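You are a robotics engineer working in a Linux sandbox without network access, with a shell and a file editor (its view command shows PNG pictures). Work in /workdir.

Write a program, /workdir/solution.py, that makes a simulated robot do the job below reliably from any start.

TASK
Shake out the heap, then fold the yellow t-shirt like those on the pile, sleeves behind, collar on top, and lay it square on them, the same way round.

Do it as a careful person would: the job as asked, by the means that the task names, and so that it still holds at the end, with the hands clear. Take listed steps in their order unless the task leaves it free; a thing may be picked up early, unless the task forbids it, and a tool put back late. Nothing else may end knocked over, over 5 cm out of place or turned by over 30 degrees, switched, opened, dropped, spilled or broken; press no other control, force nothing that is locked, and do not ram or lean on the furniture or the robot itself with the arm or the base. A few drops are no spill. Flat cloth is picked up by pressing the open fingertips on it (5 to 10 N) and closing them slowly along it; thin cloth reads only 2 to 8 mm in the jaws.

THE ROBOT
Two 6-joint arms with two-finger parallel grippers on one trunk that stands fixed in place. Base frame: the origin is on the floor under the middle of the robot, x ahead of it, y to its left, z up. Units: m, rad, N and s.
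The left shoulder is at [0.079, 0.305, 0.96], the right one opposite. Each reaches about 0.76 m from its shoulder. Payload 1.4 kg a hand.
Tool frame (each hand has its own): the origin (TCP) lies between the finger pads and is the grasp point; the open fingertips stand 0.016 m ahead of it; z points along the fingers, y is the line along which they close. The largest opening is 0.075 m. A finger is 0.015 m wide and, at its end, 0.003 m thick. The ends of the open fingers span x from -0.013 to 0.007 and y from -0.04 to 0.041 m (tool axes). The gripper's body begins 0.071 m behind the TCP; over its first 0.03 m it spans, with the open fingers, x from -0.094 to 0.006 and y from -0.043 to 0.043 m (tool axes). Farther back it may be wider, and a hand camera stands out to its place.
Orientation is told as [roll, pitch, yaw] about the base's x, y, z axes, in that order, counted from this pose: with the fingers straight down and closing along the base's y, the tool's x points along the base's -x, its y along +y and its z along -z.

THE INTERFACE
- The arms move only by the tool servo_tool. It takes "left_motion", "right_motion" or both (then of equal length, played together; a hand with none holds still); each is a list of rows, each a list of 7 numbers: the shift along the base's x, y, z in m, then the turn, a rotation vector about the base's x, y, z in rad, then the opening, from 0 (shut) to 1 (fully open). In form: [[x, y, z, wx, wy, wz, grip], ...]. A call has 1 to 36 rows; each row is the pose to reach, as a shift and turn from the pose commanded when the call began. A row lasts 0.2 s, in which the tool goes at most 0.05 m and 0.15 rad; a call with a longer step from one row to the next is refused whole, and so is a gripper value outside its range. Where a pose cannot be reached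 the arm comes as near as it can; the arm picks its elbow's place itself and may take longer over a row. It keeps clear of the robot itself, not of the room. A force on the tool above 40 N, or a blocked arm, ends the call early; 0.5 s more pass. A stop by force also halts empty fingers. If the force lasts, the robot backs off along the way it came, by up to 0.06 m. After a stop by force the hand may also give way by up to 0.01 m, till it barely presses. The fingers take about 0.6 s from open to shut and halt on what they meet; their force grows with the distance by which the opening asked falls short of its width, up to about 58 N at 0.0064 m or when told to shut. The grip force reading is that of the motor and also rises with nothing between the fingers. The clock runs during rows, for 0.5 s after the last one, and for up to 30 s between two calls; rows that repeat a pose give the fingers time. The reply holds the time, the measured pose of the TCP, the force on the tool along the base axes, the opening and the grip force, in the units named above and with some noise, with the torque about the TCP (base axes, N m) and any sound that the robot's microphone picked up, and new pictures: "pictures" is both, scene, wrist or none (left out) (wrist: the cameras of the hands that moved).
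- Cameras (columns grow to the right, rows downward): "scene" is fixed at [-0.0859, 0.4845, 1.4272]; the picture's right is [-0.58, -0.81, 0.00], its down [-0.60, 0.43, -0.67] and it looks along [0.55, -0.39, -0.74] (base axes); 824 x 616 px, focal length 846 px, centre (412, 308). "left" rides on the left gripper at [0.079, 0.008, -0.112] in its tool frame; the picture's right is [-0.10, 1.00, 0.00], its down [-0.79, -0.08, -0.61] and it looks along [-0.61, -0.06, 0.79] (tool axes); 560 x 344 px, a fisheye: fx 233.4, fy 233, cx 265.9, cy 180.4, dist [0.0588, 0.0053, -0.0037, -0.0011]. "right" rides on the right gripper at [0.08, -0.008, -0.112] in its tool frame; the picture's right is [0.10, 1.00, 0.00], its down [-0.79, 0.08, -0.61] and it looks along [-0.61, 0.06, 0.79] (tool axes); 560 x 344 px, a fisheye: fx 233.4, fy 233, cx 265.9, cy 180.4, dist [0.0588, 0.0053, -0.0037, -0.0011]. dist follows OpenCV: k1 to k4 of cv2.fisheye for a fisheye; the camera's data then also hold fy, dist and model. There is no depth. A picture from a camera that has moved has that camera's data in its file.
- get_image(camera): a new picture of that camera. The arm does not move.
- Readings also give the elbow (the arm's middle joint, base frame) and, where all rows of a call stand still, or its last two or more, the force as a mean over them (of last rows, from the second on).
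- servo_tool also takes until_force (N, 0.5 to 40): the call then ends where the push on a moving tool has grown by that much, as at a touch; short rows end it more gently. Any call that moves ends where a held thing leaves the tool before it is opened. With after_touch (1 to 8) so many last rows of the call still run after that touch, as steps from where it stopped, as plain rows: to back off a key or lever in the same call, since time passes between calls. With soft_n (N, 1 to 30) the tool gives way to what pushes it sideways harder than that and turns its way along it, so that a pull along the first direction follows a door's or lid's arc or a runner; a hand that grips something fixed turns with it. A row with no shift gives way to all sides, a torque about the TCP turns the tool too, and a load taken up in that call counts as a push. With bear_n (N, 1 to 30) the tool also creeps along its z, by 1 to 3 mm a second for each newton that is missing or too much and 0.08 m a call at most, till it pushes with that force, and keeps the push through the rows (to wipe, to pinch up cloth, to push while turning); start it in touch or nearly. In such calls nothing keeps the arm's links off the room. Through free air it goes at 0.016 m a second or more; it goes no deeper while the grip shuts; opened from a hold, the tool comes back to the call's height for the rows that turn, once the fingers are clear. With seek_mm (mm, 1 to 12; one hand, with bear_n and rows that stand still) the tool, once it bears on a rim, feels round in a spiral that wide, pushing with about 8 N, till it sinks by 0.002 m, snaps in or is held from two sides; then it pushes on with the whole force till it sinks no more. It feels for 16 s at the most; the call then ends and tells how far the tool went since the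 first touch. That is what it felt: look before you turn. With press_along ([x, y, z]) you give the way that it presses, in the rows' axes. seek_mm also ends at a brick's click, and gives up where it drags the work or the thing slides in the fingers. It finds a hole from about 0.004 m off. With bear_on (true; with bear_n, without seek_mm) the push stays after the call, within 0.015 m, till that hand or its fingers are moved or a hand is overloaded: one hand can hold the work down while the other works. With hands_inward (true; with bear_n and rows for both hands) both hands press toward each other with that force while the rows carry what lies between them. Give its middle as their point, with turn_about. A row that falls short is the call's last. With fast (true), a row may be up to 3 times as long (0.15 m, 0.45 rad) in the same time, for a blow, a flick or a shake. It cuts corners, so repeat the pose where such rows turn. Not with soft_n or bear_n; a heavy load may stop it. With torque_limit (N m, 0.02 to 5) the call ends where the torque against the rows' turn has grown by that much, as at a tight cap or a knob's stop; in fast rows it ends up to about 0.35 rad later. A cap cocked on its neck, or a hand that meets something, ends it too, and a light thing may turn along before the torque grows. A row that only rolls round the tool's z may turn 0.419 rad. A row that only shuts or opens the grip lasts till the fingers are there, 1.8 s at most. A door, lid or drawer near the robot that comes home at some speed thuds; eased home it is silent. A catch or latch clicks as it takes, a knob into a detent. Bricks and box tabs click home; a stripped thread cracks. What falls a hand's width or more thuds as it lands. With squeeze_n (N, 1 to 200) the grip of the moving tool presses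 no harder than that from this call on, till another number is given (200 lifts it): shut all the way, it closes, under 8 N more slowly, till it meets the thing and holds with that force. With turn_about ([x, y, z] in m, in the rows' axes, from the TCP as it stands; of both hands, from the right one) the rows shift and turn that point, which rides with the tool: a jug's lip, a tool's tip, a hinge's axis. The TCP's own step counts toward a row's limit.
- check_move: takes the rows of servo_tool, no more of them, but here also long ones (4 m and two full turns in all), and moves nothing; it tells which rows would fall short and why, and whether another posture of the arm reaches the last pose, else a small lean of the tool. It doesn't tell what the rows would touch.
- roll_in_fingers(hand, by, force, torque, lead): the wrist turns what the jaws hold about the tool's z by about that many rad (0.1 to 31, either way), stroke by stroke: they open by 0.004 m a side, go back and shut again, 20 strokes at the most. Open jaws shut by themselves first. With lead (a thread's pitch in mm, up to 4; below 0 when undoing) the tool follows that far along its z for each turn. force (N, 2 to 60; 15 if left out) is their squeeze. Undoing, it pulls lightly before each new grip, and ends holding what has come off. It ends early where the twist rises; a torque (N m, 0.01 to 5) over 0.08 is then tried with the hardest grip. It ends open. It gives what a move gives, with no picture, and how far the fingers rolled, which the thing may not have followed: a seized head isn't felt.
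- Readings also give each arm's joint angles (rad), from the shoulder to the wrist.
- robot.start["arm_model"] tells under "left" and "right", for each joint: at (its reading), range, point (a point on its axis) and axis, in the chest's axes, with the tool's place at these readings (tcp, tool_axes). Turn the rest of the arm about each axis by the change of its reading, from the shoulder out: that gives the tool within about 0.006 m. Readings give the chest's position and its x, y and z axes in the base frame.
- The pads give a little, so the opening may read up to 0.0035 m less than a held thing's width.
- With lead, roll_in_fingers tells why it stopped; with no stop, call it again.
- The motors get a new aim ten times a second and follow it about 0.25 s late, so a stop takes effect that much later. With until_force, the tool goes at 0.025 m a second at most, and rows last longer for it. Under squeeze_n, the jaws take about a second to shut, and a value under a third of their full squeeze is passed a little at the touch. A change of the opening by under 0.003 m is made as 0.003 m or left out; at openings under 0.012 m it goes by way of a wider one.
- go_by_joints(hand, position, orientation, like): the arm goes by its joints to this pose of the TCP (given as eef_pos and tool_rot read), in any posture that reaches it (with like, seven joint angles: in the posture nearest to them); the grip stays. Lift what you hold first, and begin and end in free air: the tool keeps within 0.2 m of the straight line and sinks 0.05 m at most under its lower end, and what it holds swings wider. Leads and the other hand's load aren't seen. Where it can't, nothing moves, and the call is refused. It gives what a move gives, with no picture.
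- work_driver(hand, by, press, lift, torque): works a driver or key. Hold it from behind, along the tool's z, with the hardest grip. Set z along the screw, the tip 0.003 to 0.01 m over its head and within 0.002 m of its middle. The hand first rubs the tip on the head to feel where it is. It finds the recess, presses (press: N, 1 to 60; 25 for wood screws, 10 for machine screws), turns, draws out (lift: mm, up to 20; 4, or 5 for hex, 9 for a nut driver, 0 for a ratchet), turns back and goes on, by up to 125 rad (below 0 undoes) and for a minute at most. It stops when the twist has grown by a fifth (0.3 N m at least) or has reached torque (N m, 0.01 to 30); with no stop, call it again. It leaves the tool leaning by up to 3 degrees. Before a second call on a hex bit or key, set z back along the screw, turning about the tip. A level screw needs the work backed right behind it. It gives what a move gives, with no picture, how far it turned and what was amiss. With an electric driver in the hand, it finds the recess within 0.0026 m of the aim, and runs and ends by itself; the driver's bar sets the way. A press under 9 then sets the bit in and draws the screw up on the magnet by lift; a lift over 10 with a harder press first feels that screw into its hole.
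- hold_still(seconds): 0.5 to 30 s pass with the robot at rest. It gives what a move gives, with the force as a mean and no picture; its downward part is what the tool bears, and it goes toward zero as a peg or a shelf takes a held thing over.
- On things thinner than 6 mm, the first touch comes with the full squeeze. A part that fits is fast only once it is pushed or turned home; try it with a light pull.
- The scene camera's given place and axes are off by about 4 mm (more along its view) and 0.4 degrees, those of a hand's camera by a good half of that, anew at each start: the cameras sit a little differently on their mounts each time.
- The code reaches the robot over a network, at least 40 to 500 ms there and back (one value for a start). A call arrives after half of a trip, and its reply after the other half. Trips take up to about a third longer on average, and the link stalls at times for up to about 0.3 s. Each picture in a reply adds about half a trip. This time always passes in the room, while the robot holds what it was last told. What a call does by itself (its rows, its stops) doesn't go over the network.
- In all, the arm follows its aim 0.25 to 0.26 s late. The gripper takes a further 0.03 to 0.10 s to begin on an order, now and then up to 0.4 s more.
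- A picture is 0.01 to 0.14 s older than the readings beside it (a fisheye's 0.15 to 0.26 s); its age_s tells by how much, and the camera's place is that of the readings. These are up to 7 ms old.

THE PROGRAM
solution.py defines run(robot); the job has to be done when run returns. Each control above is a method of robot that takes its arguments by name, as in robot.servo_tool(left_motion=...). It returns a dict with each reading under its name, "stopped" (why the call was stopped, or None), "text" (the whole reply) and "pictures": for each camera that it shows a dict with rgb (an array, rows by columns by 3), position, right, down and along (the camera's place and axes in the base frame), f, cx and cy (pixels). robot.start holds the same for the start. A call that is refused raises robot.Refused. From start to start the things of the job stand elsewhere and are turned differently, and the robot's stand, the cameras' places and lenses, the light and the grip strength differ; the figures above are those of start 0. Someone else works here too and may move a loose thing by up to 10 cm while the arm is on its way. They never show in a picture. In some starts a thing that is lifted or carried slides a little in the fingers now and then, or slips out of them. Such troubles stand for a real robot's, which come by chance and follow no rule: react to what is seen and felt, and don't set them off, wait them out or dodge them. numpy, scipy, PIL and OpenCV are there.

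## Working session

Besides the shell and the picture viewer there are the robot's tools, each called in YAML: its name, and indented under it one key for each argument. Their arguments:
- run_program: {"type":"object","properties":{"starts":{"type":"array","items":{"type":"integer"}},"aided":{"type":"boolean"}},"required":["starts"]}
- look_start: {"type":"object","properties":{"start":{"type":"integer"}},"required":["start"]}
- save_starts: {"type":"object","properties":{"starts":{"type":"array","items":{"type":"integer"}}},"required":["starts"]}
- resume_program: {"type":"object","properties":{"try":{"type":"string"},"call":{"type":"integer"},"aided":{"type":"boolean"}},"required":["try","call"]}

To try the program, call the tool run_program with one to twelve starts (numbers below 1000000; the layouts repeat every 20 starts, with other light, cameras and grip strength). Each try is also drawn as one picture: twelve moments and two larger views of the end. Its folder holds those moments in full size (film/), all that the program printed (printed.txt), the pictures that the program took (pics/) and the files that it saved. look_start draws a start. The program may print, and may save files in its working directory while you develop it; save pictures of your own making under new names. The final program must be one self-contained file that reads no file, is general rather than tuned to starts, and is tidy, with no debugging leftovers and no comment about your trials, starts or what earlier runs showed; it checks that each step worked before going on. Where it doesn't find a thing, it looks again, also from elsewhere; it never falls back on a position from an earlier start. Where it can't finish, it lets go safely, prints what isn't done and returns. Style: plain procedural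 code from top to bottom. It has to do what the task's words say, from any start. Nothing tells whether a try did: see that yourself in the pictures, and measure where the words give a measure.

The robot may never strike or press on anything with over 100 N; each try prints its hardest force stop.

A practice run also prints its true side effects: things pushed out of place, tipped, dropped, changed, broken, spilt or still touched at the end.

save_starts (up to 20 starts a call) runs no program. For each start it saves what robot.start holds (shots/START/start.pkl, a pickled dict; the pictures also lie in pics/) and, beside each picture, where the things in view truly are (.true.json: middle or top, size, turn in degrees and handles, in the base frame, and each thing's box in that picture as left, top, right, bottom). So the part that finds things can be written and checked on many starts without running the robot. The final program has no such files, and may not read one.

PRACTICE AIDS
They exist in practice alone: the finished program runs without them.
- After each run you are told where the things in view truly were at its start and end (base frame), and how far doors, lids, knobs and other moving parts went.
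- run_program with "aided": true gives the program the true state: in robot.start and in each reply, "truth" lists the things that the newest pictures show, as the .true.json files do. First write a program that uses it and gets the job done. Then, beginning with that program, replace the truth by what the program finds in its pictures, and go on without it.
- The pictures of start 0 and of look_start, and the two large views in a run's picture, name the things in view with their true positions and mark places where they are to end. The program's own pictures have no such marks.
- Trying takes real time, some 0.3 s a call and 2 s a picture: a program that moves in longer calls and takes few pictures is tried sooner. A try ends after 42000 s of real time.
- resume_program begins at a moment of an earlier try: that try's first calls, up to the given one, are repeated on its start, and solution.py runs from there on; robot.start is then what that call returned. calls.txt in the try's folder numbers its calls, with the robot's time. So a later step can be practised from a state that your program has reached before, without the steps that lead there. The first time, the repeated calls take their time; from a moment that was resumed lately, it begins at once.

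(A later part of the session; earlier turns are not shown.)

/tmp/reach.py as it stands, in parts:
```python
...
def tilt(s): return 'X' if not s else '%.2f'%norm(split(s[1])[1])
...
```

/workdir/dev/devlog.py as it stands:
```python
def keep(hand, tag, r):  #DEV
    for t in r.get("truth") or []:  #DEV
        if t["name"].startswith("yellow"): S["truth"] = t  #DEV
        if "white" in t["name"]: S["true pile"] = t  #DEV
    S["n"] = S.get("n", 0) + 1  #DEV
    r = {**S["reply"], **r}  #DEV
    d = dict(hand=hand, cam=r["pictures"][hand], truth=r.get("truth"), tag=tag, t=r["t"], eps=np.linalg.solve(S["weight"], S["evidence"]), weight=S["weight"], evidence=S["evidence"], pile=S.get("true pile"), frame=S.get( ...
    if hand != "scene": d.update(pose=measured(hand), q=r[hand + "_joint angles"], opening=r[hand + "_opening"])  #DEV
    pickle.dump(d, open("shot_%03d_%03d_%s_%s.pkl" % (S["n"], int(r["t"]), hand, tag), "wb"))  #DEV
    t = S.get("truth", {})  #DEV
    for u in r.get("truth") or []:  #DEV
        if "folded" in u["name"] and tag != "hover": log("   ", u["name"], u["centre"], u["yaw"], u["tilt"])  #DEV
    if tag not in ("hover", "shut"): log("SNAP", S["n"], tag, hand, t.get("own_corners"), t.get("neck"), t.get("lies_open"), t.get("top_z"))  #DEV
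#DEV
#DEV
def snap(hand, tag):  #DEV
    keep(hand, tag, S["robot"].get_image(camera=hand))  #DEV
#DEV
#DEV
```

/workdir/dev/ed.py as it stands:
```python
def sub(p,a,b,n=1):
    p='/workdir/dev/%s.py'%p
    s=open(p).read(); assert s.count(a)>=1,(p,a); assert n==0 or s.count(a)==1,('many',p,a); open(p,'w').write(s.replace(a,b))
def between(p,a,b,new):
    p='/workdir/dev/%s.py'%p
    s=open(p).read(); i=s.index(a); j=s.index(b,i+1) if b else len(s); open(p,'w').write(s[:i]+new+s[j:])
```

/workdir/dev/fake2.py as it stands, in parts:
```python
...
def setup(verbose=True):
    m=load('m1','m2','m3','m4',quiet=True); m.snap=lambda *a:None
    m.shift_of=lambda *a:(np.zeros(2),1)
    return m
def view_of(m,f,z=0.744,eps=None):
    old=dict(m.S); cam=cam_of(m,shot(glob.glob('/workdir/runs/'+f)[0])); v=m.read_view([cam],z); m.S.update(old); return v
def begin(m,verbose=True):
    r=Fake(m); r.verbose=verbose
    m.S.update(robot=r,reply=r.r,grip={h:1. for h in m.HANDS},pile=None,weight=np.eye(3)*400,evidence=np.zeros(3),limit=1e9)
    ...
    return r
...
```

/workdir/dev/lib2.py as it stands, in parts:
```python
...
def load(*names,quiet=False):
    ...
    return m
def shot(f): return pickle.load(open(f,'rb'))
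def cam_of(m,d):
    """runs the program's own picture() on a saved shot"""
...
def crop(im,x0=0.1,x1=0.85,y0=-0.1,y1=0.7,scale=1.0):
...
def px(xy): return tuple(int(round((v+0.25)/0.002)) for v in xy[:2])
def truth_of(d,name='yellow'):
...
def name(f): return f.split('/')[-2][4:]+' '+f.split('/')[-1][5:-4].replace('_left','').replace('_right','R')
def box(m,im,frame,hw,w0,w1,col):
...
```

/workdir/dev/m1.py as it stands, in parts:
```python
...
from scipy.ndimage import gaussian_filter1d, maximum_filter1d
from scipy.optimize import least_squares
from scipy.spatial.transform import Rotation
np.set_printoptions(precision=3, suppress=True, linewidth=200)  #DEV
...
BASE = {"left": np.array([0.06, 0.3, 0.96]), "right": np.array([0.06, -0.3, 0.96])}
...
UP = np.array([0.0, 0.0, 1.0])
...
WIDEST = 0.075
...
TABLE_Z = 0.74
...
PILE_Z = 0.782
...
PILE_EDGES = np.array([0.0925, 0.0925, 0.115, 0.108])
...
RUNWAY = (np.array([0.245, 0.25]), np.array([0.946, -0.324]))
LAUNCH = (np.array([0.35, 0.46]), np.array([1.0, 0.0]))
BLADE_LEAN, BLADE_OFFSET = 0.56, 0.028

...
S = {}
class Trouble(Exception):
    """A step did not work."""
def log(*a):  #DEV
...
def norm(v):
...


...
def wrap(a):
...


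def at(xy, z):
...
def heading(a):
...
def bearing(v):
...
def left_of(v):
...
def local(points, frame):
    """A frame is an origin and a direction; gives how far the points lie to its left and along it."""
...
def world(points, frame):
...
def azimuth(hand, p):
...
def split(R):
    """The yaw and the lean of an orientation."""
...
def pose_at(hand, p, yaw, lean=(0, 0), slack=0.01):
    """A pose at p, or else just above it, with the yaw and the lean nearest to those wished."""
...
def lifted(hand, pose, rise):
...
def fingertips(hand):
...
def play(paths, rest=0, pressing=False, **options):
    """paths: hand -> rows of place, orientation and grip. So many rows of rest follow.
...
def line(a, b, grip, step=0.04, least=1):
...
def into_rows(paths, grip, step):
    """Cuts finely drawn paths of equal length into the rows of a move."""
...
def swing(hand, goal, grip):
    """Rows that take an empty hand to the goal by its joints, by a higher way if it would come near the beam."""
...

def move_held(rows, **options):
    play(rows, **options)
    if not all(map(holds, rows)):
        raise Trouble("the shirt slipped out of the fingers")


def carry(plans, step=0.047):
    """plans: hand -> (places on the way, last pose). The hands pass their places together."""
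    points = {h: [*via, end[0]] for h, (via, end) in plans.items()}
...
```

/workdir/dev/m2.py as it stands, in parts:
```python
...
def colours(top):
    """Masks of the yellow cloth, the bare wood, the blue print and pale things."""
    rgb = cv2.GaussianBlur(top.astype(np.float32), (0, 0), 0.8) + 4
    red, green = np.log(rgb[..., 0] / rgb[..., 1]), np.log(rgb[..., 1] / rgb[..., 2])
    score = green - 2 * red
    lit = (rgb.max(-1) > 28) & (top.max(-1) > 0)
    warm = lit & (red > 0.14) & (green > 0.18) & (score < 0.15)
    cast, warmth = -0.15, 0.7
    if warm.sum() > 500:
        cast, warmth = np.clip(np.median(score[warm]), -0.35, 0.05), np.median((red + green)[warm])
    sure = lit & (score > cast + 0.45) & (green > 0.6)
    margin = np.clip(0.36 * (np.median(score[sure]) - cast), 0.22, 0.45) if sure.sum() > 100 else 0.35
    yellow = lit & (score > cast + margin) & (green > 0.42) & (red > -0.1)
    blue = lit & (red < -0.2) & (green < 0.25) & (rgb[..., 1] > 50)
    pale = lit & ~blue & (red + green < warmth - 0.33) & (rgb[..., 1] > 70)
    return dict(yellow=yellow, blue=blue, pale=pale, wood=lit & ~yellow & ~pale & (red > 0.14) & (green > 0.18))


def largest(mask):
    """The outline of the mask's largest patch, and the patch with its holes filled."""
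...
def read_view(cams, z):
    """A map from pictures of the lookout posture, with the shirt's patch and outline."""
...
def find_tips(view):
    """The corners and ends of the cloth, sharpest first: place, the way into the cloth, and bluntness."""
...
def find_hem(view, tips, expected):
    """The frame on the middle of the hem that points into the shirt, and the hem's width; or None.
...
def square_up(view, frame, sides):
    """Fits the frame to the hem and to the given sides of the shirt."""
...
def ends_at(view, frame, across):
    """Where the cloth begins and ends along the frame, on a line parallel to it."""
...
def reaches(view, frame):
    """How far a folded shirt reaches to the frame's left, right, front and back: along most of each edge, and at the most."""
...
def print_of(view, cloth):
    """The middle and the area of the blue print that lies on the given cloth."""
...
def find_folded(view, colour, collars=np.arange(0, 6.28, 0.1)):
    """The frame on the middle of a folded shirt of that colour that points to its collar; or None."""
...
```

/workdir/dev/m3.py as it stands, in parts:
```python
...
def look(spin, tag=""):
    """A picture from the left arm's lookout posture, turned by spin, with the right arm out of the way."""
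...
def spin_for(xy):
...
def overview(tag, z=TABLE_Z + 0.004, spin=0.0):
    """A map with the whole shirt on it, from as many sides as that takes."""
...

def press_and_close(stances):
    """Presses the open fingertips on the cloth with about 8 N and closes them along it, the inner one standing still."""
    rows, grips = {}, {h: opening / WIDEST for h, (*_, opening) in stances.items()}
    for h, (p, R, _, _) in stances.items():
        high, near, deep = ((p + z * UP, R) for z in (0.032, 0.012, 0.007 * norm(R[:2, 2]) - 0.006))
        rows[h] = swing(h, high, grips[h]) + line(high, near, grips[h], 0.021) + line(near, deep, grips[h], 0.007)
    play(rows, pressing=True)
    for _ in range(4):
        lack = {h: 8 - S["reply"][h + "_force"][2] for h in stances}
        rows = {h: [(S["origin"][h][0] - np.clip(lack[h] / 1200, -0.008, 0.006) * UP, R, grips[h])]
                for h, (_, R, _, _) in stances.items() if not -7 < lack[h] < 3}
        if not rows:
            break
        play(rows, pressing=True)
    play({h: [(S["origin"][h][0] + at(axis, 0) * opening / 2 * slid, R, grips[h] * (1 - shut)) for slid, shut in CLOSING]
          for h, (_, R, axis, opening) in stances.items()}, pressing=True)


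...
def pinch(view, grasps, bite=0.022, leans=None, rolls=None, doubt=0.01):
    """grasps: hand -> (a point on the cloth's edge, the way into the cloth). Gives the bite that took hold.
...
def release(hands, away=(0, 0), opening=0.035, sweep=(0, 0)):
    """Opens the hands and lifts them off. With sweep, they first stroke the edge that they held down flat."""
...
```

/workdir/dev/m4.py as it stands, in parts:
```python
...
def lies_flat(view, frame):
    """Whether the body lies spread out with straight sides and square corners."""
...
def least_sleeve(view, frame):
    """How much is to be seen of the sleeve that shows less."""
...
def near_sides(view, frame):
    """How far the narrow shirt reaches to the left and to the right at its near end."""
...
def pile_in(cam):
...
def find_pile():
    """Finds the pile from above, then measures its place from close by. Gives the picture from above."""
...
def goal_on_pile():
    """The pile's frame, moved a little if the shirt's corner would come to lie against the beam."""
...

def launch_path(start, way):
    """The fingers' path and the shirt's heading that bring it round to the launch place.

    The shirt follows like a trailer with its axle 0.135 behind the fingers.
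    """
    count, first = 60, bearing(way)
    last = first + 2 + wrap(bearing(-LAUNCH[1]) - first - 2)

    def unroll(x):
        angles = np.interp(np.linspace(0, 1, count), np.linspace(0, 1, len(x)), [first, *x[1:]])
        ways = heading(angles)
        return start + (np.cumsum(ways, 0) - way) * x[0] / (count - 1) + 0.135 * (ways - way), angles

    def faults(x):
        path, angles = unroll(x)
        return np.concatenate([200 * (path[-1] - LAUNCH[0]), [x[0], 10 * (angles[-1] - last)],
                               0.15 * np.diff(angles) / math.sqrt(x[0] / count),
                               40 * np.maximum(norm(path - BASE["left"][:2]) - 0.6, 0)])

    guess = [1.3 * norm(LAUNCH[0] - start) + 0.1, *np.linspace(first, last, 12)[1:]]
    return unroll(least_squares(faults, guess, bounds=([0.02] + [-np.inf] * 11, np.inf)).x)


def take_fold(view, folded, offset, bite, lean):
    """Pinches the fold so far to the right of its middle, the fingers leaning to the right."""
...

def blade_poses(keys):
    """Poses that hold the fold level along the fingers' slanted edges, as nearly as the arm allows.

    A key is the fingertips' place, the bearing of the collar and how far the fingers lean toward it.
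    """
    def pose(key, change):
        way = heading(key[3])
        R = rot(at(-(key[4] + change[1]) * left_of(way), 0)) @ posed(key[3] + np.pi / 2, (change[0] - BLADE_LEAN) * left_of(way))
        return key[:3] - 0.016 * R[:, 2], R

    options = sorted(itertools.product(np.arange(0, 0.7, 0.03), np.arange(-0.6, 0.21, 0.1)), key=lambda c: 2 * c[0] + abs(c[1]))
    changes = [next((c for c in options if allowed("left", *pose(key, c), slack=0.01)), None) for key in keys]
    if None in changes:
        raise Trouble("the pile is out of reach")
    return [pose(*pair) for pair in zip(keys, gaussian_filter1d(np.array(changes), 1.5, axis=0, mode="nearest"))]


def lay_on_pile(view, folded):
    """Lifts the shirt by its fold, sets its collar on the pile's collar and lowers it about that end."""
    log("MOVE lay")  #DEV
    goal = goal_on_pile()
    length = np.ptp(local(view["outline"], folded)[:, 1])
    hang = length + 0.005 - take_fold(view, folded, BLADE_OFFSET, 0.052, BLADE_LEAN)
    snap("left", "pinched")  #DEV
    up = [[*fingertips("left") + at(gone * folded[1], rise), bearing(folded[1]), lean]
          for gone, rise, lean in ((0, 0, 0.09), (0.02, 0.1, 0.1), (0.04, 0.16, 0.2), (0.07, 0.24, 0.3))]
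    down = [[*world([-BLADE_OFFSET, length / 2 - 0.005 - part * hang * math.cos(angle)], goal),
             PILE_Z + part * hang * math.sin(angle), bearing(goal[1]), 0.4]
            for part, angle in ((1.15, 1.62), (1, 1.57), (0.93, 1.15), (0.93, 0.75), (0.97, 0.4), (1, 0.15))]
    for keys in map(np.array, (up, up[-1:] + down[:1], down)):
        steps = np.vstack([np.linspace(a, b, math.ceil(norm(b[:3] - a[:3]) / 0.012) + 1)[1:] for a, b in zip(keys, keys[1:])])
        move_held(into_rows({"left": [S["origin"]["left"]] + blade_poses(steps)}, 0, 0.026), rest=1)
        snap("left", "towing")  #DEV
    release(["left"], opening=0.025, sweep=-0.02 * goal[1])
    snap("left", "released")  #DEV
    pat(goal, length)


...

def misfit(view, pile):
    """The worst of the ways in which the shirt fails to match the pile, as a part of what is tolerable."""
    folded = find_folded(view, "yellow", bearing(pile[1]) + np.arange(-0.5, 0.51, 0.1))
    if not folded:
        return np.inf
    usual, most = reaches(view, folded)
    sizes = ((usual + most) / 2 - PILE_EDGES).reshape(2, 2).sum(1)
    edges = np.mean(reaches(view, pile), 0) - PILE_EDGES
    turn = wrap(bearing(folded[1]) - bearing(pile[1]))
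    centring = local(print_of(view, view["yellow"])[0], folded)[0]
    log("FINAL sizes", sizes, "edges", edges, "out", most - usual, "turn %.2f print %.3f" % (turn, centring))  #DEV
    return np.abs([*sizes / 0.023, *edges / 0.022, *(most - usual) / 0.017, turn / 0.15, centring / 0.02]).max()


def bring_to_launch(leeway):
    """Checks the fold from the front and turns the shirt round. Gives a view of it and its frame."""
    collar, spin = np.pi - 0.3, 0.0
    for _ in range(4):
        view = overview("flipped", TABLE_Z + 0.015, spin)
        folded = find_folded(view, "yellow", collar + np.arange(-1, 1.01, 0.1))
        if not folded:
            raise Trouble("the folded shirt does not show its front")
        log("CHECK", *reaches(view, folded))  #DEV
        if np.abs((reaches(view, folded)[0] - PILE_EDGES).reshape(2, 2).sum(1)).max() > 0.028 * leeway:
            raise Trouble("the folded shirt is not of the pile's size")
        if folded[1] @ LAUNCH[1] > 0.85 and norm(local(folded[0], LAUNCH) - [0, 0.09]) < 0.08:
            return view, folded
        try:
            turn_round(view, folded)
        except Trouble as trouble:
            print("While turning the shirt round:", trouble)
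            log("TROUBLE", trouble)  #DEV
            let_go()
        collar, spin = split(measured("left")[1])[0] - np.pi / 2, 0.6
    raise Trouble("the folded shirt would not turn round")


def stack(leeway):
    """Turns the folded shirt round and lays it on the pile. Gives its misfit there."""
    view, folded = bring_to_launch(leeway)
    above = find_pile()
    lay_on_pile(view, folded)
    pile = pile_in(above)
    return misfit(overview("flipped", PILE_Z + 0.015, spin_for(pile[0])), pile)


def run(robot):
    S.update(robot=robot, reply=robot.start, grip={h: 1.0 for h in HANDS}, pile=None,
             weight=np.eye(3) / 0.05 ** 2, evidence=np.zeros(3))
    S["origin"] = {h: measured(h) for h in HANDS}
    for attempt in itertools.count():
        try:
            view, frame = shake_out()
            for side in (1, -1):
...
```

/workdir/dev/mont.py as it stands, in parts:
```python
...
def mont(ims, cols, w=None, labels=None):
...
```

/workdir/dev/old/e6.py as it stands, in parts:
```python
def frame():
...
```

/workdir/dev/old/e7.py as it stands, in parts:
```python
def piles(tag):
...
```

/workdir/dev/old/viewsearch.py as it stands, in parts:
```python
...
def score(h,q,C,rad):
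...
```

```bash
cd /workdir; cat > /tmp/t47.py <<'E'
import sys,re; sys.path.insert(0,'/workdir/dev')
from lib2 import *
m=load('m1','m2','m3','m4',quiet=True); ims=[];names=[]; store=[]
pat=re.compile(r'  t=([\d.]+) \(\d+s\) (left|right) to \[([^\]]*)\]')
for r in sorted(glob.glob('runs/04[23]_*')):
    L=open(r+'/log.txt').read().split('\n'); low={}
    for l in L:
        k=pat.match(l)
        if k:
            p=np.array(k[3].split(),float)
            if 0.77<p[2]<0.80: low[k[2]]=p[:2]
        if l.startswith('SNAP') and l.split()[2]=='after_pair':
            f=glob.glob(r+'/shot_%03d_*'%int(l.split()[1]))[0]; d=shot(f); v=m.read_view([cam_of(m,d)],0.748); m.S['pile']=None
            held=[low['left'],low['right']]; tips=m.find_tips(v); hem=m.find_hem(v,tips,[])
            store.append((f,held))
            hanging=hem and m.norm(np.array(held)-hem[0][0]).min()>0.25
            if hanging: continue
            im=np.ascontiguousarray(v['top'][...,::-1]); tr=truth_of(d)
            for k,c in enumerate(tr['own_corners']): cv2.circle(im,px(c),3,((0,0,255),(0,0,255),(255,0,0),(255,0,0))[k],-1)
            cv2.circle(im,px(tr['neck']),3,(0,255,0),-1)
            for t in tips: cv2.circle(im,px(t[0]),5,(255,255,255),1)
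            if hem: cv2.line(im,px(m.world([hem[1]/2,0],hem[0])),px(m.world([-hem[1]/2,0],hem[0])),(255,0,255),2)
            ims.append(crop(im,0.16,0.76,-0.08,0.52,0.62)); names.append('%s %d'%(r[-2:],d['t']))
pickle.dump(store,open('/tmp/afterpair.pkl','wb'))
print(len(ims),len(store))
cv2.imwrite('/workdir/view/a.png',mont(ims,10,None,names))
E
python3 /tmp/t47.py
```

```text
68 93
```

View /workdir/view/a.png

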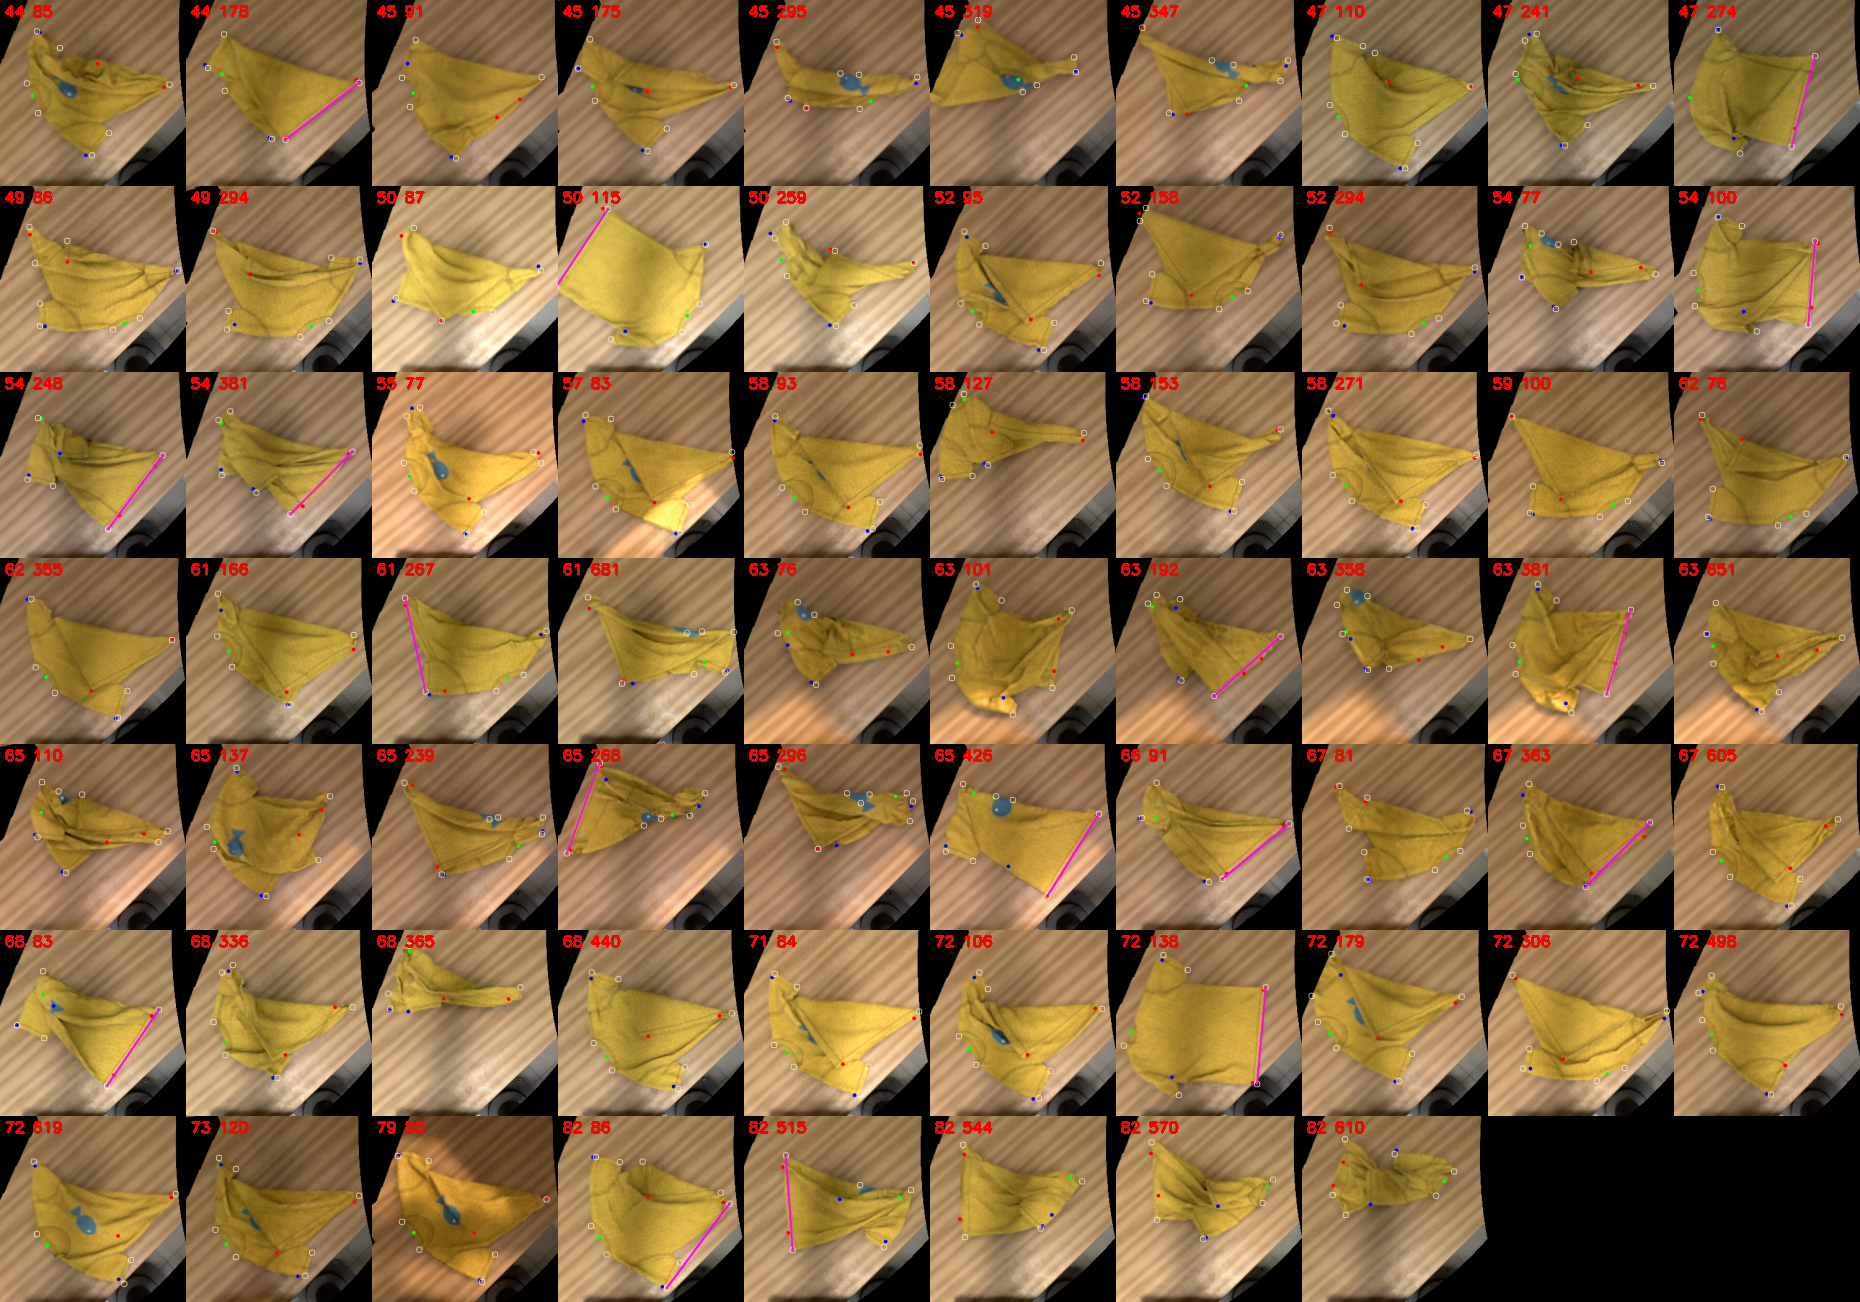

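```bash
cd /workdir; cat > /tmp/t48.py <<'E'
import sys,re; sys.path.insert(0,'/workdir/dev')
from lib2 import *
m=load('m1','m2','m3','m4',quiet=True); ims=[];names=[]
for r in sorted(glob.glob('runs/04[23]_*')):
    for f in sorted(glob.glob(r+'/shot_*_after_hem.pkl')):
        d=shot(f); v=m.read_view([cam_of(m,d)],0.744); m.S['pile']=None
        if m.print_of(v,v['yellow'])[1]>0.0003: continue
        tips=m.find_tips(v); hem=m.find_hem(v,tips,[m.HEM_PLACE])
        im=np.ascontiguousarray(v['top'][...,::-1]); tr=truth_of(d)
        for k,c in enumerate(tr['own_corners']): cv2.circle(im,px(c),3,((0,0,255),(0,0,255),(255,0,0),(255,0,0))[k],-1)
        cv2.circle(im,px(tr['neck']),3,(0,255,0),-1); txt='no hem'
        if hem:
            fr=m.square_up(v,hem[0],(1,-1)); box(m,im,fr,0.155,0,0.425,(255,255,255))
            try: ok=m.lies_flat(v,fr)
            except m.Trouble: ok=False
            txt='%s %.2f'%('OK' if ok else 'no',m.least_sleeve(v,fr))
        ims.append(crop(im,0.18,0.78,-0.08,0.52,0.7)); names.append('%s %d %s'%(r[-2:],d['t'],txt))
print(len(ims))
cv2.imwrite('/workdir/view/a.png',mont(ims,9,None,names))
E
python3 /tmp/t48.py
```

```text
52
```

View /workdir/view/a.png

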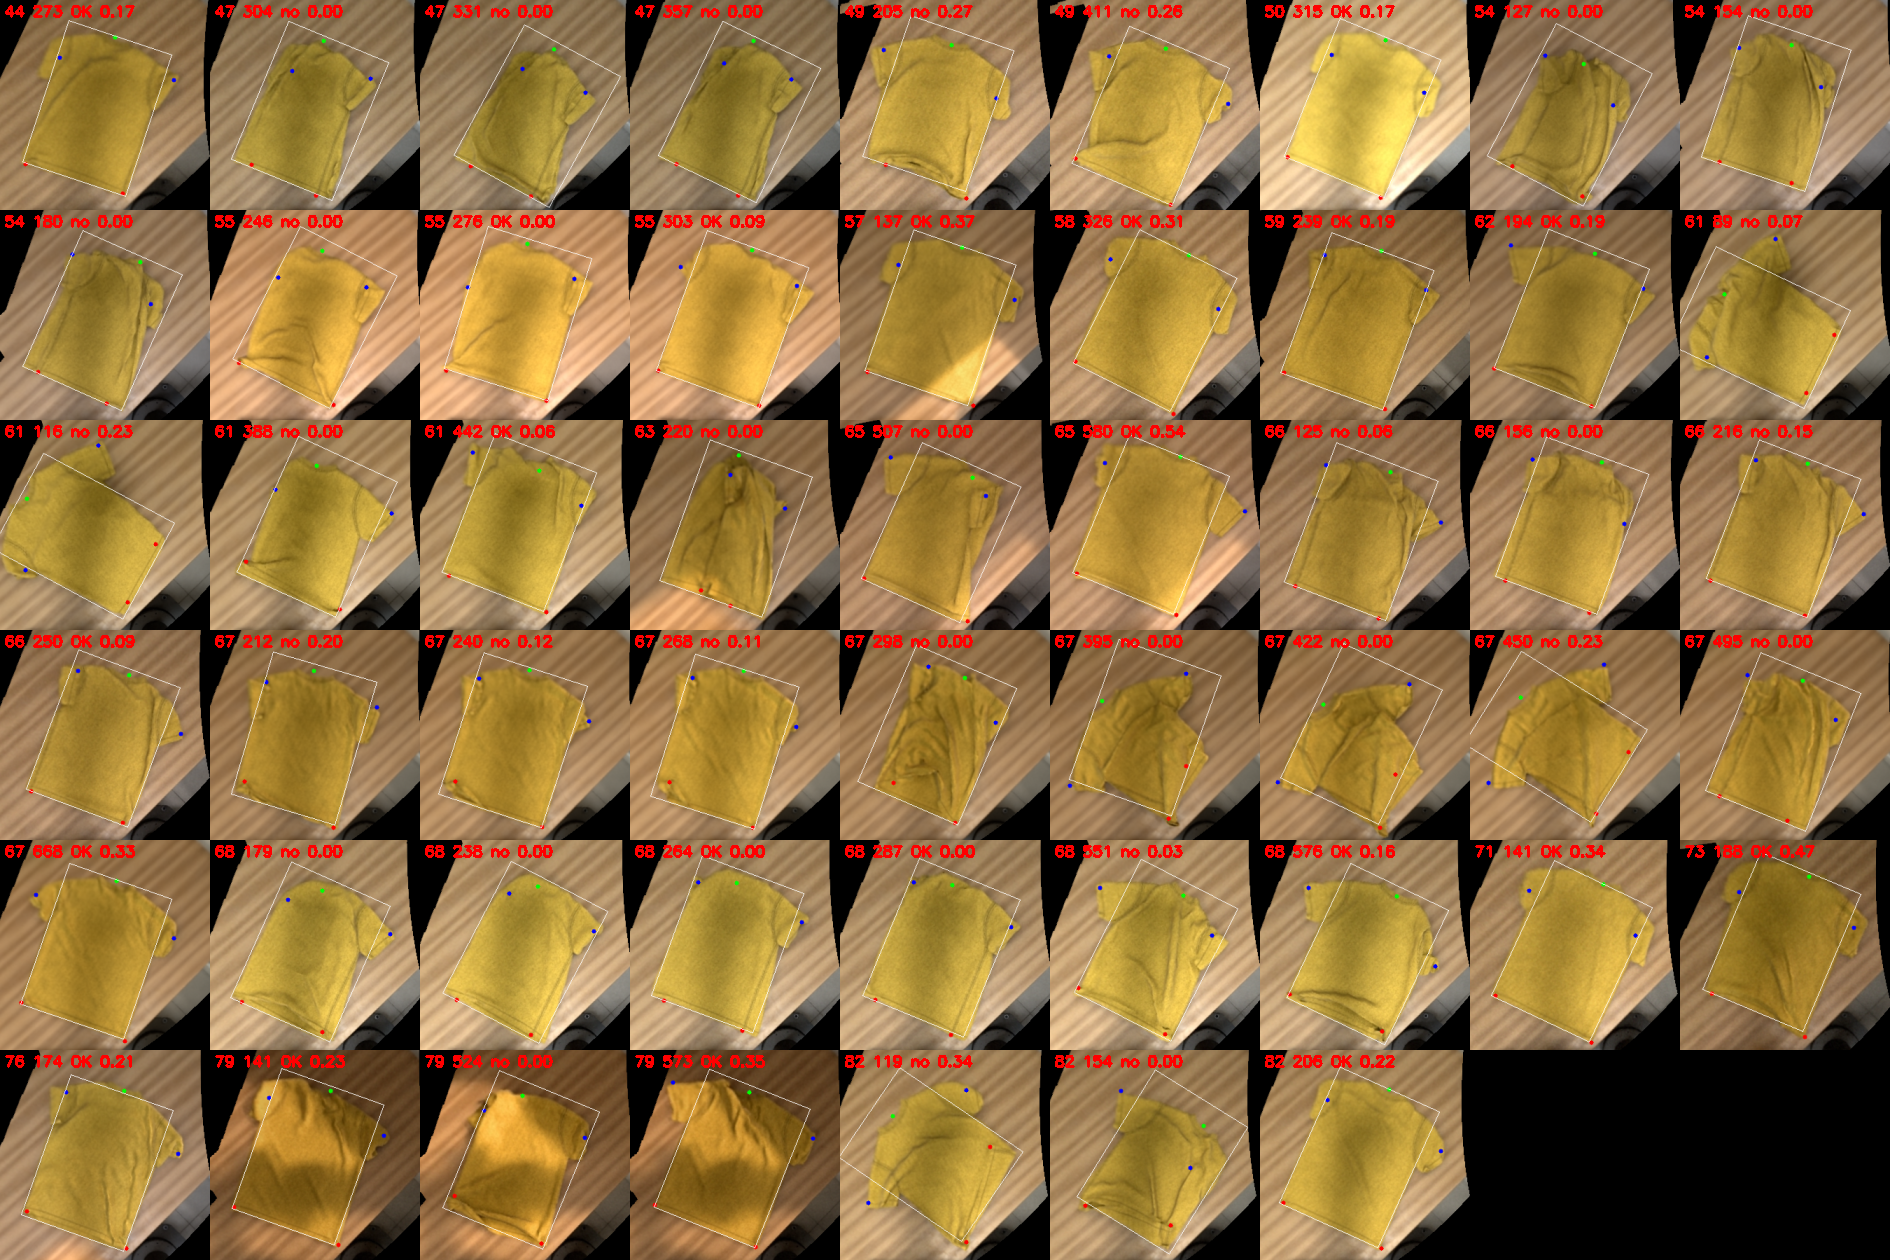

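```bash
cd /workdir; mkdir -p dev/old/v043 && cp dev/m[1-4].py dev/devlog.py dev/old/v043/; cat dev/ed.py dev/mk.sh; cat > /tmp/t49.py <<'E'
import sys,re,collections; sys.path.insert(0,'/workdir/dev')
from lib2 import *
m=load('m1','m2',quiet=True); A=collections.defaultdict(list); ch=[]
for r in sorted(glob.glob('runs/04[23]_*')):
    fs=[f for f in sorted(glob.glob(r+'/shot_*_left_*.pkl')) if re.search('after_|flipped|onpile|half',f)]
    for f in fs:
        d=shot(f); v=m.read_view([cam_of(m,d)],0.75)
        if d['tag'].startswith('after'): A[d['tag']].append(v['patch'].sum()*4e-6)
        if not v['yellow'].any(): continue
        b=cv2.GaussianBlur(v['top'][...,0].astype(np.float32),(0,0),0.8); med=np.median(b[v['patch']])
        out=[]
        for k in (0.25,0.33,0.4):
            p=m.largest((v['yellow']&(b>k*med))|(v['blue']&v['patch']))[1]; out.append(int((p^v['patch']).sum()))
        ch.append((out,name(f)))
for k,a in A.items(): print(k,len(a),np.round(np.percentile(a,[0,10,50,90,100]),3))
for c in sorted(ch,key=lambda c:-c[0][1])[:14]: print(c)
E
python3 /tmp/t49.py
```

```text
def sub(p,a,b,n=1):
    p='/workdir/dev/%s.py'%p
    s=open(p).read(); assert s.count(a)>=1,(p,a); assert n==0 or s.count(a)==1,('many',p,a); open(p,'w').write(s.replace(a,b))
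def between(p,a,b,new):
    p='/workdir/dev/%s.py'%p
    s=open(p).read(); i=s.index(a); j=s.index(b,i+1) if b else len(s); open(p,'w').write(s[:i]+new+s[j:])
#!/bin/bash
cd /workdir/dev; f=""; for n in m1 m2 devlog m3 m4 "$@"; do f="$f $n.py"; done; cat $f > ../solution.py
after_None 32 [0.026 0.028 0.03  0.043 0.123]
after_tip 113 [0.032 0.047 0.056 0.065 0.082]
after_pair 93 [0.041 0.063 0.092 0.109 0.142]
after_failed 22 [0.03  0.036 0.087 0.112 0.135]
after_hem 71 [0.097 0.106 0.127 0.144 0.148]
after_change 16 [0.072 0.077 0.083 0.096 0.102]
after_shoulders 7 [0.089 0.1   0.123 0.13  0.134]
([92, 342, 353], 'start82 056_405_onpile')
([29, 315, 326], 'start82 052_390_flipped')
([16, 46, 79], 'start82 053_395_after_None')
([11, 35, 70], 'start79 050_321_after_None')
([0, 14, 35], 'start54 038_248_after_pair')
([0, 12, 42], 'start61 001_003_after_None')
([2, 9, 11], 'start72 092_660_after_pair')
([3, 8, 10], 'start76 011_081_after_pair')
([0, 7, 8], 'start52 021_158_after_pair')
([1, 6, 11], 'start52 034_262_after_tip')
([2, 6, 16], 'start72 024_179_after_pair')
([1, 5, 11], 'start67 115_852_flipped')
([2, 5, 6], 'start71 008_057_after_tip')
([0, 5, 13], 'start72 019_138_after_pair')
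```

```bash
cd /workdir/dev; cat > /tmp/e1.py <<'E'
import sys; sys.path.insert(0,'/workdir/dev')
from ed import *
# short calls
sub('m1','''def move_held(rows, **options):
    play(rows, **options)
    if not all(map(holds, rows)):
        raise Trouble("the shirt slipped out of the fingers")
''','''def move_held(rows, **options):
    """Plays rows with the shirt in hand, in short stretches, and checks the hold after each."""
    count = max(map(len, rows.values()))
    for part in np.array_split(range(count), math.ceil(count / 10)):
        play({h: path[max(part[0] - 1, 0):part[-1] + 1] for h, path in rows.items()}, **options)
        if not all(map(holds, rows)):
            raise Trouble("the shirt slipped out of the fingers")
''')
sub('m1','''LAUNCH = (np.array([0.35, 0.46]), np.array([1.0, 0.0]))
''','')
sub('m1','from scipy.optimize import least_squares\n','')
# dark things lit by the shirt
sub('m2','''    margin = np.clip(0.36 * (np.median(score[sure]) - cast), 0.22, 0.45) if sure.sum() > 100 else 0.35
    yellow = lit & (score > cast + margin) & (green > 0.42) & (red > -0.1)
''','''    margin, dimmest = 0.35, 0
    if sure.sum() > 100:
        margin, dimmest = np.clip(0.36 * (np.median(score[sure]) - cast), 0.22, 0.45), 0.36 * np.median(rgb[sure, 0])
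    yellow = lit & (score > cast + margin) & (green > 0.42) & (red > -0.1) & (rgb[..., 0] > dimmest)
''')
# pressing
between('m3','def press_and_close','    play({h: [(S["origin"][h][0] + at(axis','''def press_and_close(stances):
    """Presses the open fingertips on the cloth with about 8 N and closes them along it, the inner one standing still."""
    rows, grips = {}, {h: opening / WIDEST for h, (*_, opening) in stances.items()}
    stiffness = {h: 1200 * max(1, 0.42 / norm(p[:2] - BASE[h][:2])) ** 2 for h, (p, *_) in stances.items()}
    for h, (p, R, _, _) in stances.items():
        depth = 0.002 + 4.8 / stiffness[h] - 0.007 * norm(R[:2, 2])
        high, near, deep = ((p + z * UP, R) for z in (0.032, 0.012, -depth))
        rows[h] = swing(h, high, grips[h]) + line(high, near, grips[h], 0.021) + line(near, deep, grips[h], 0.007)
    play(rows, pressing=True)
    for _ in range(4):
        lack = {h: 8 - S["reply"][h + "_force"][2] for h in stances}
        rows = {h: [(S["origin"][h][0] - np.clip(lack[h] / stiffness[h], -0.008, 0.006) * UP, R, grips[h])]
                for h, (_, R, _, _) in stances.items() if not -7 < lack[h] < 3}
        if not rows:
            break
        play(rows, pressing=True)
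''')
# stacking
between('m4','def launch_path','def blade_poses','')
between('m4','def lay_on_pile','def misfit','''def take_fold(view, folded):
    """Pinches the fold right of its middle, the fingers leaning to the right. Gives how long the shirt will hang."""
    across = np.mean(near_sides(view, folded)) - BLADE_OFFSET
    edge, way = world([across, ends_at(view, folded, across)[0]], folded), folded[1]
    roll = wrap(bearing(way) + np.pi / 2 - azimuth("left", edge))
    bite = pinch(view, {"left": (edge, way)}, 0.052, {"left": -BLADE_LEAN * left_of(way)}, {"left": roll}, doubt=0.02)
    return np.ptp(local(view["outline"], folded)[:, 1]) + 0.005 - bite


def lowering(goal, length, hang, tilt):
    """Keys that set the hanging shirt's collar on the pile's collar and lower the shirt about that end.

    Where the wrist cannot keep the fold level, the shirt hangs to the left by that tilt.
    """
    return [[*world([-BLADE_OFFSET - 0.006 - tilt * (0.05 + 0.04 * math.sin(angle)),
                     length / 2 - 0.003 - part * hang * math.cos(angle)], goal),
             PILE_Z + part * hang * math.sin(angle), bearing(goal[1]), 0.4]
            for part, angle in ((1.15, 1.62), (1, 1.57), (0.93, 1.15), (0.93, 0.75), (0.97, 0.4), (1, 0.15))]


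def round_about(first, last):
    """Keys from the first to the last on an arc round the left shoulder."""
    keys = np.linspace(first, last, 16)
    ends = keys[[0, -1], :2]
    reach, angle = np.linspace(*[(norm(xy - BASE["left"][:2]), azimuth("left", xy)) for xy in ends], len(keys)).T
    keys[:, :2] = BASE["left"][:2] + reach[:, None] * heading(angle)
    return keys


def lay_on_pile(view, folded):
    """Lifts the shirt by its fold, swings it round and lays it on the pile."""
    log("MOVE lay")  #DEV
    goal, length = goal_on_pile(), np.ptp(local(view["outline"], folded)[:, 1])
    hang = take_fold(view, folded)
    snap("left", "pinched")  #DEV
    up = [[*fingertips("left") + at(gone * folded[1], rise), bearing(-folded[1]) - np.pi, lean]
          for gone, rise, lean in ((0, 0, 0.09), (0.02, 0.1, 0.1), (0.04, 0.16, 0.2), (0.07, 0.24, 0.2))]
    top = blade_poses(np.array(lowering(goal, length, hang, 0)[:1]))[0]
    down = lowering(goal, length, hang, max(BLADE_LEAN + split(top[1])[1] @ left_of(goal[1]), 0))
    log("TILT", BLADE_LEAN + split(top[1])[1] @ left_of(goal[1]))  #DEV
    for keys in map(np.array, (up, round_about(up[-1], down[0]), down)):
        steps = np.vstack([np.linspace(a, b, math.ceil(norm(b[:3] - a[:3]) / 0.012) + 1)[1:] for a, b in zip(keys, keys[1:])])
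        move_held(into_rows({"left": [S["origin"]["left"]] + blade_poses(steps)}, 0, 0.026))
        snap("left", "towing")  #DEV
    release(["left"], opening=0.025, sweep=-0.02 * goal[1])
    snap("left", "released")  #DEV
    pat(goal, length)


def pat(frame, length):
    """Presses the fold flat where the fingers have curled it up."""
    for across in (0, -0.055, 0.055):
        low = pose_at("left", at(world([across, 0.025 - length / 2], frame), PILE_Z + 0.026), bearing(frame[1]) + np.pi / 2)
        high = lifted("left", low, 0.06)
        play({"left": line(S["origin"]["left"], high, 0.33) + line(high, low, 0.33, 0.015) + line(low, high, 0.33, 0.03)})


''')
between('m4','def bring_to_launch','def run','''def stack(leeway):
    """Checks the fold from the front and lays the shirt on the pile. Gives its misfit there."""
    view = overview("flipped", TABLE_Z + 0.015)
    folded = find_folded(view, "yellow", bearing(-RUNWAY[1]) + np.arange(-1, 1.01, 0.1))
    if not folded:
        raise Trouble("the folded shirt does not show its front")
    log("CHECK", *reaches(view, folded))  #DEV
    if np.abs((reaches(view, folded)[0] - PILE_EDGES).reshape(2, 2).sum(1)).max() > 0.028 * leeway:
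        raise Trouble("the folded shirt is not of the pile's size")
    above = find_pile()
    lay_on_pile(view, folded)
    pile = pile_in(above)
    return misfit(overview("flipped", PILE_Z + 0.015, spin_for(pile[0])), pile)


''')
E
python3 /tmp/e1.py; cat > /tmp/t50.py <<'E'
import sys,time; sys.path.insert(0,'/workdir/dev')
from fake2 import *
m=setup(); r=begin(m,False)
np.set_printoptions(precision=2,suppress=True,linewidth=220)
flips=[]
for run in sorted(glob.glob('runs/04[23]_*')):
    for f in sorted(glob.glob(run+'/shot_*_left_flipped.pkl')):
        d=shot(f)
        if abs(m.azimuth('left',d['pose'][0])+0.27)<0.15:
            v=view_of(m,f[5:],0.755); fr=m.find_folded(v,'yellow')
            if fr and fr[1][0]<0: flips.append((name(f),v,fr))
P=list(pickle.load(open('/tmp/piles.pkl','rb')).items())
tilts=[]; servo=r.servo_tool
bp=m.blade_poses
def spy(keys):
    out=bp(keys); tilts.append([np.arcsin((R@[-np.cos(0.56),0,-np.sin(0.56)])[2]) for p,R in out]); return out
m.blade_poses=spy
pc=m.press_and_close
def spy2(st):
    p,R,ax,op=st['left']; print('r %.3f yaw-off %.2f lean'%(m.norm(p[:2]-m.BASE['left'][:2]),m.wrap(m.split(R)[0]-m.bearing(fr[1])-np.pi/2)),m.local(m.split(R)[1],(0,fr[1])),'op %.3f'%op,end=' '); pc(st)
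m.press_and_close=spy2
for i,(k,t) in enumerate(P):
    nm,v,fr=flips[i%len(flips)]; off=((0,0),(-0.035,0.012))[i%2]
    pile=(np.array(t['centre'][:2])+off,m.heading(np.radians(t['yaw']+90))); m.S['pile']=pile; m.look(m.spin_for(pile[0])); print(k,int(t['yaw']+90),nm[:7],end=' '); t0=r.r['t']; tilts.clear(); c0=time.time()
    try: m.lay_on_pile(v,fr)
    except m.Trouble as e: print('TROUBLE',e,end=' ')
    print('t %.0f cpu %.1f'%(r.r['t']-t0,time.time()-c0),'tilt top %.2f'%tilts[0][0],[round(max(x),2).item() for x in tilts[1:]],np.array(tilts[2][::6]) if len(tilts)>2 else ''); m.look(m.spin_for(pile[0]))
E
cd /workdir; python3 /tmp/t50.py
```

```text
0 47 start44 r 0.468 yaw-off -0.03 lean [-0.56  0.08] op 0.070 t 41 cpu 0.5 tilt top 0.03 [0.0, 0.68, 0.01] [0.   0.04 0.3  0.59 0.67 0.58 0.47 0.23 0.04]
1 30 start49 r 0.472 yaw-off -0.03 lean [-0.56  0.08] op 0.070 t 39 cpu 0.5 tilt top 0.30 [-0.0, 0.64, 0.21] [-0.    0.    0.05  0.23  0.38  0.62  0.6   0.48  0.33]
2 43 start50 r 0.464 yaw-off -0.03 lean [-0.56  0.08] op 0.070 t 41 cpu 0.5 tilt top 0.05 [0.0, 0.64, 0.05] [0.   0.01 0.08 0.25 0.42 0.64 0.6  0.51 0.41 0.18]
3 42 start55 r 0.479 yaw-off -0.03 lean [-0.56  0.08] op 0.070 t 41 cpu 0.6 tilt top 0.17 [-0.0, 0.66, 0.16] [0.   0.01 0.08 0.28 0.42 0.63 0.65 0.58 0.49 0.36]
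4 68 start57 r 0.472 yaw-off -0.03 lean [-0.56  0.08] op 0.070 t 42 cpu 0.5 tilt top 0.00 [0.02, 0.68, 0.0] [0.   0.02 0.21 0.4  0.67 0.66 0.58 0.41 0.18 0.01]
5 33 start58 r 0.471 yaw-off -0.03 lean [-0.56  0.08] op 0.070 t 41 cpu 0.6 tilt top 0.34 [0.0, 0.68, 0.29] [-0.    0.    0.02  0.19  0.35  0.56  0.68  0.62  0.54  0.43]
6 64 start59 r 0.467 yaw-off -0.03 lean [-0.56  0.08] op 0.070 TROUBLE the pile is out of reach t 16 cpu 0.5 tilt top 0.03 [-0.0] 
7 32 start65 r 0.478 yaw-off -0.13 lean [-0.57  0.02] op 0.070 t 39 cpu 0.6 tilt top 0.17 [-0.0, 0.67, 0.18] [0.   0.   0.14 0.31 0.45 0.65 0.64 0.57 0.47 0.34]
8 18 start66 r 0.479 yaw-off -0.13 lean [-0.57  0.02] op 0.070 t 39 cpu 0.5 tilt top 0.36 [0.01, 0.67, 0.2] [0.01 0.03 0.25 0.46 0.67 0.61 0.5  0.33]
10 50 start67 r 0.460 yaw-off -0.03 lean [-0.56  0.08] op 0.070 t 41 cpu 0.5 tilt top 0.00 [0.0, 0.67, 0.02] [0.   0.01 0.12 0.31 0.53 0.66 0.6  0.51 0.39 0.15]
11 46 start68 r 0.478 yaw-off -0.03 lean [-0.56  0.08] op 0.070 t 41 cpu 0.4 tilt top 0.00 [0.0, 0.68, 0.02] [-0.    0.01  0.22  0.5   0.68  0.57  0.35  0.05]
12 39 start71 r 0.477 yaw-off -0.13 lean [-0.57  0.02] op 0.070 t 40 cpu 0.6 tilt top 0.30 [0.01, 0.64, 0.21] [0.   0.01 0.11 0.26 0.39 0.63 0.61 0.54 0.45 0.35]
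13 37 start73 r 0.473 yaw-off -0.02 lean [-0.49  0.08] op 0.070 TROUBLE the pile is out of reach t 16 cpu 0.5 tilt top 0.17 [-0.0] 
14 68 start76 r 0.468 yaw-off -0.03 lean [-0.56  0.08] op 0.070 TROUBLE the pile is out of reach t 16 cpu 0.6 tilt top 0.00 [-0.0] 
15 63 start79 r 0.459 yaw-off -0.03 lean [-0.56  0.08] op 0.070 TROUBLE the pile is out of reach t 16 cpu 0.5 tilt top -0.00 [-0.0] 
16 50 start79 r 0.468 yaw-off -0.03 lean [-0.56  0.08] op 0.070 t 41 cpu 0.6 tilt top 0.02 [0.01, 0.68, 0.01] [0.   0.01 0.14 0.34 0.53 0.68 0.64 0.56 0.42 0.19]
17 67 start82 r 0.482 yaw-off -0.03 lean [-0.56  0.08] op 0.070 t 44 cpu 0.9 tilt top -0.00 [0.0, 0.69, -0.0] [0.   0.   0.12 0.36 0.59 0.69 0.63 0.5  0.25 0.04]
18 58 start44 r 0.468 yaw-off -0.03 lean [-0.56  0.08] op 0.070 TROUBLE the pile is out of reach t 16 cpu 0.5 tilt top 0.05 [0.0] 
19 15 start49 r 0.472 yaw-off -0.03 lean [-0.56  0.08] op 0.070 t 39 cpu 0.4 tilt top 0.25 [-0.0, 0.59, 0.18] [0.02 0.01 0.14 0.33 0.58 0.52 0.41 0.27]
```

```bash
cd /workdir; cat > /tmp/t51.py <<'E'
import sys,time; sys.path.insert(0,'/workdir/dev')
from fake2 import *
m=setup(); r=begin(m,False)
np.set_printoptions(precision=2,suppress=True,linewidth=220)
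def tilt(r,z,roll,az=0.3,fw=0.0):
    key=np.array([*(m.BASE['left'][:2]+r*m.heading(az)),z,az+roll-np.pi/2,fw])
    try: p,R=m.blade_poses(np.array([key]))[0]
    except m.Trouble: return np.nan
    return np.arcsin((R@[-np.cos(0.56),0,-np.sin(0.56)])[2])
rs=np.arange(0.16,0.42,0.03); print(rs)
for roll in (0,-0.5,0.5,-1.0,1.0):
  print('roll',roll)
  for z in (0.93,0.95,0.97,0.99): print(z,np.array([tilt(r,z,roll,0.3,0.3*np.sign(roll)) for r in rs]))
E
python3 /tmp/t51.py
```

```text
[0.16 0.19 0.22 0.25 0.28 0.31 0.34 0.37 0.4 ]
roll 0
0.93 [0.06 0.12 0.18 0.24 0.3  0.36 0.42 0.48 0.54]
0.95 [0.21 0.24 0.27 0.33 0.36 0.42 0.48 0.54 0.6 ]
0.97 [0.36 0.36 0.36 0.39 0.45 0.48 0.54 0.6  0.63]
0.99 [0.48 0.48 0.48 0.48 0.51 0.54 0.6  0.63 0.69]
roll -0.5
0.93 [0.   0.03 0.06 0.09 0.14 0.2  0.26 0.31 0.37]
0.95 [0.11 0.11 0.14 0.17 0.23 0.26 0.31 0.3  0.36]
0.97 [0.26 0.23 0.23 0.26 0.29 0.31 0.37 0.4  0.46]
0.99 [0.4  0.34 0.34 0.34 0.37 0.4  0.43 0.41 0.51]
roll 0.5
0.93 [0.   0.03 0.06 0.09 0.14 0.2  0.26 0.31 0.37]
0.95 [0.11 0.11 0.14 0.17 0.23 0.26 0.31 0.3  0.36]
0.97 [0.26 0.23 0.23 0.26 0.29 0.31 0.37 0.4  0.46]
0.99 [0.4  0.34 0.34 0.34 0.37 0.4  0.43 0.41 0.51]
roll -1.0
0.93 [-0.   -0.   -0.   -0.   -0.   -0.   -0.    0.03  0.03]
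0.95 [-0.   -0.   -0.   -0.   -0.   -0.   -0.    0.03  0.03]
0.97 [ 0.09  0.03  0.03  0.03 -0.    0.03 -0.    0.03  0.02]
0.99 [ 0.23  0.11  0.08  0.06  0.03  0.03 -0.    0.02  0.05]
roll 1.0
0.93 [-0.   -0.   -0.   -0.   -0.   -0.   -0.    0.03  0.03]
0.95 [-0.   -0.   -0.   -0.   -0.   -0.   -0.    0.03  0.03]
0.97 [ 0.09  0.03  0.03  0.03 -0.    0.03 -0.    0.03  0.08]
0.99 [0.23 0.11 0.08 0.06 0.03 0.03 0.05 0.08 0.13]
```

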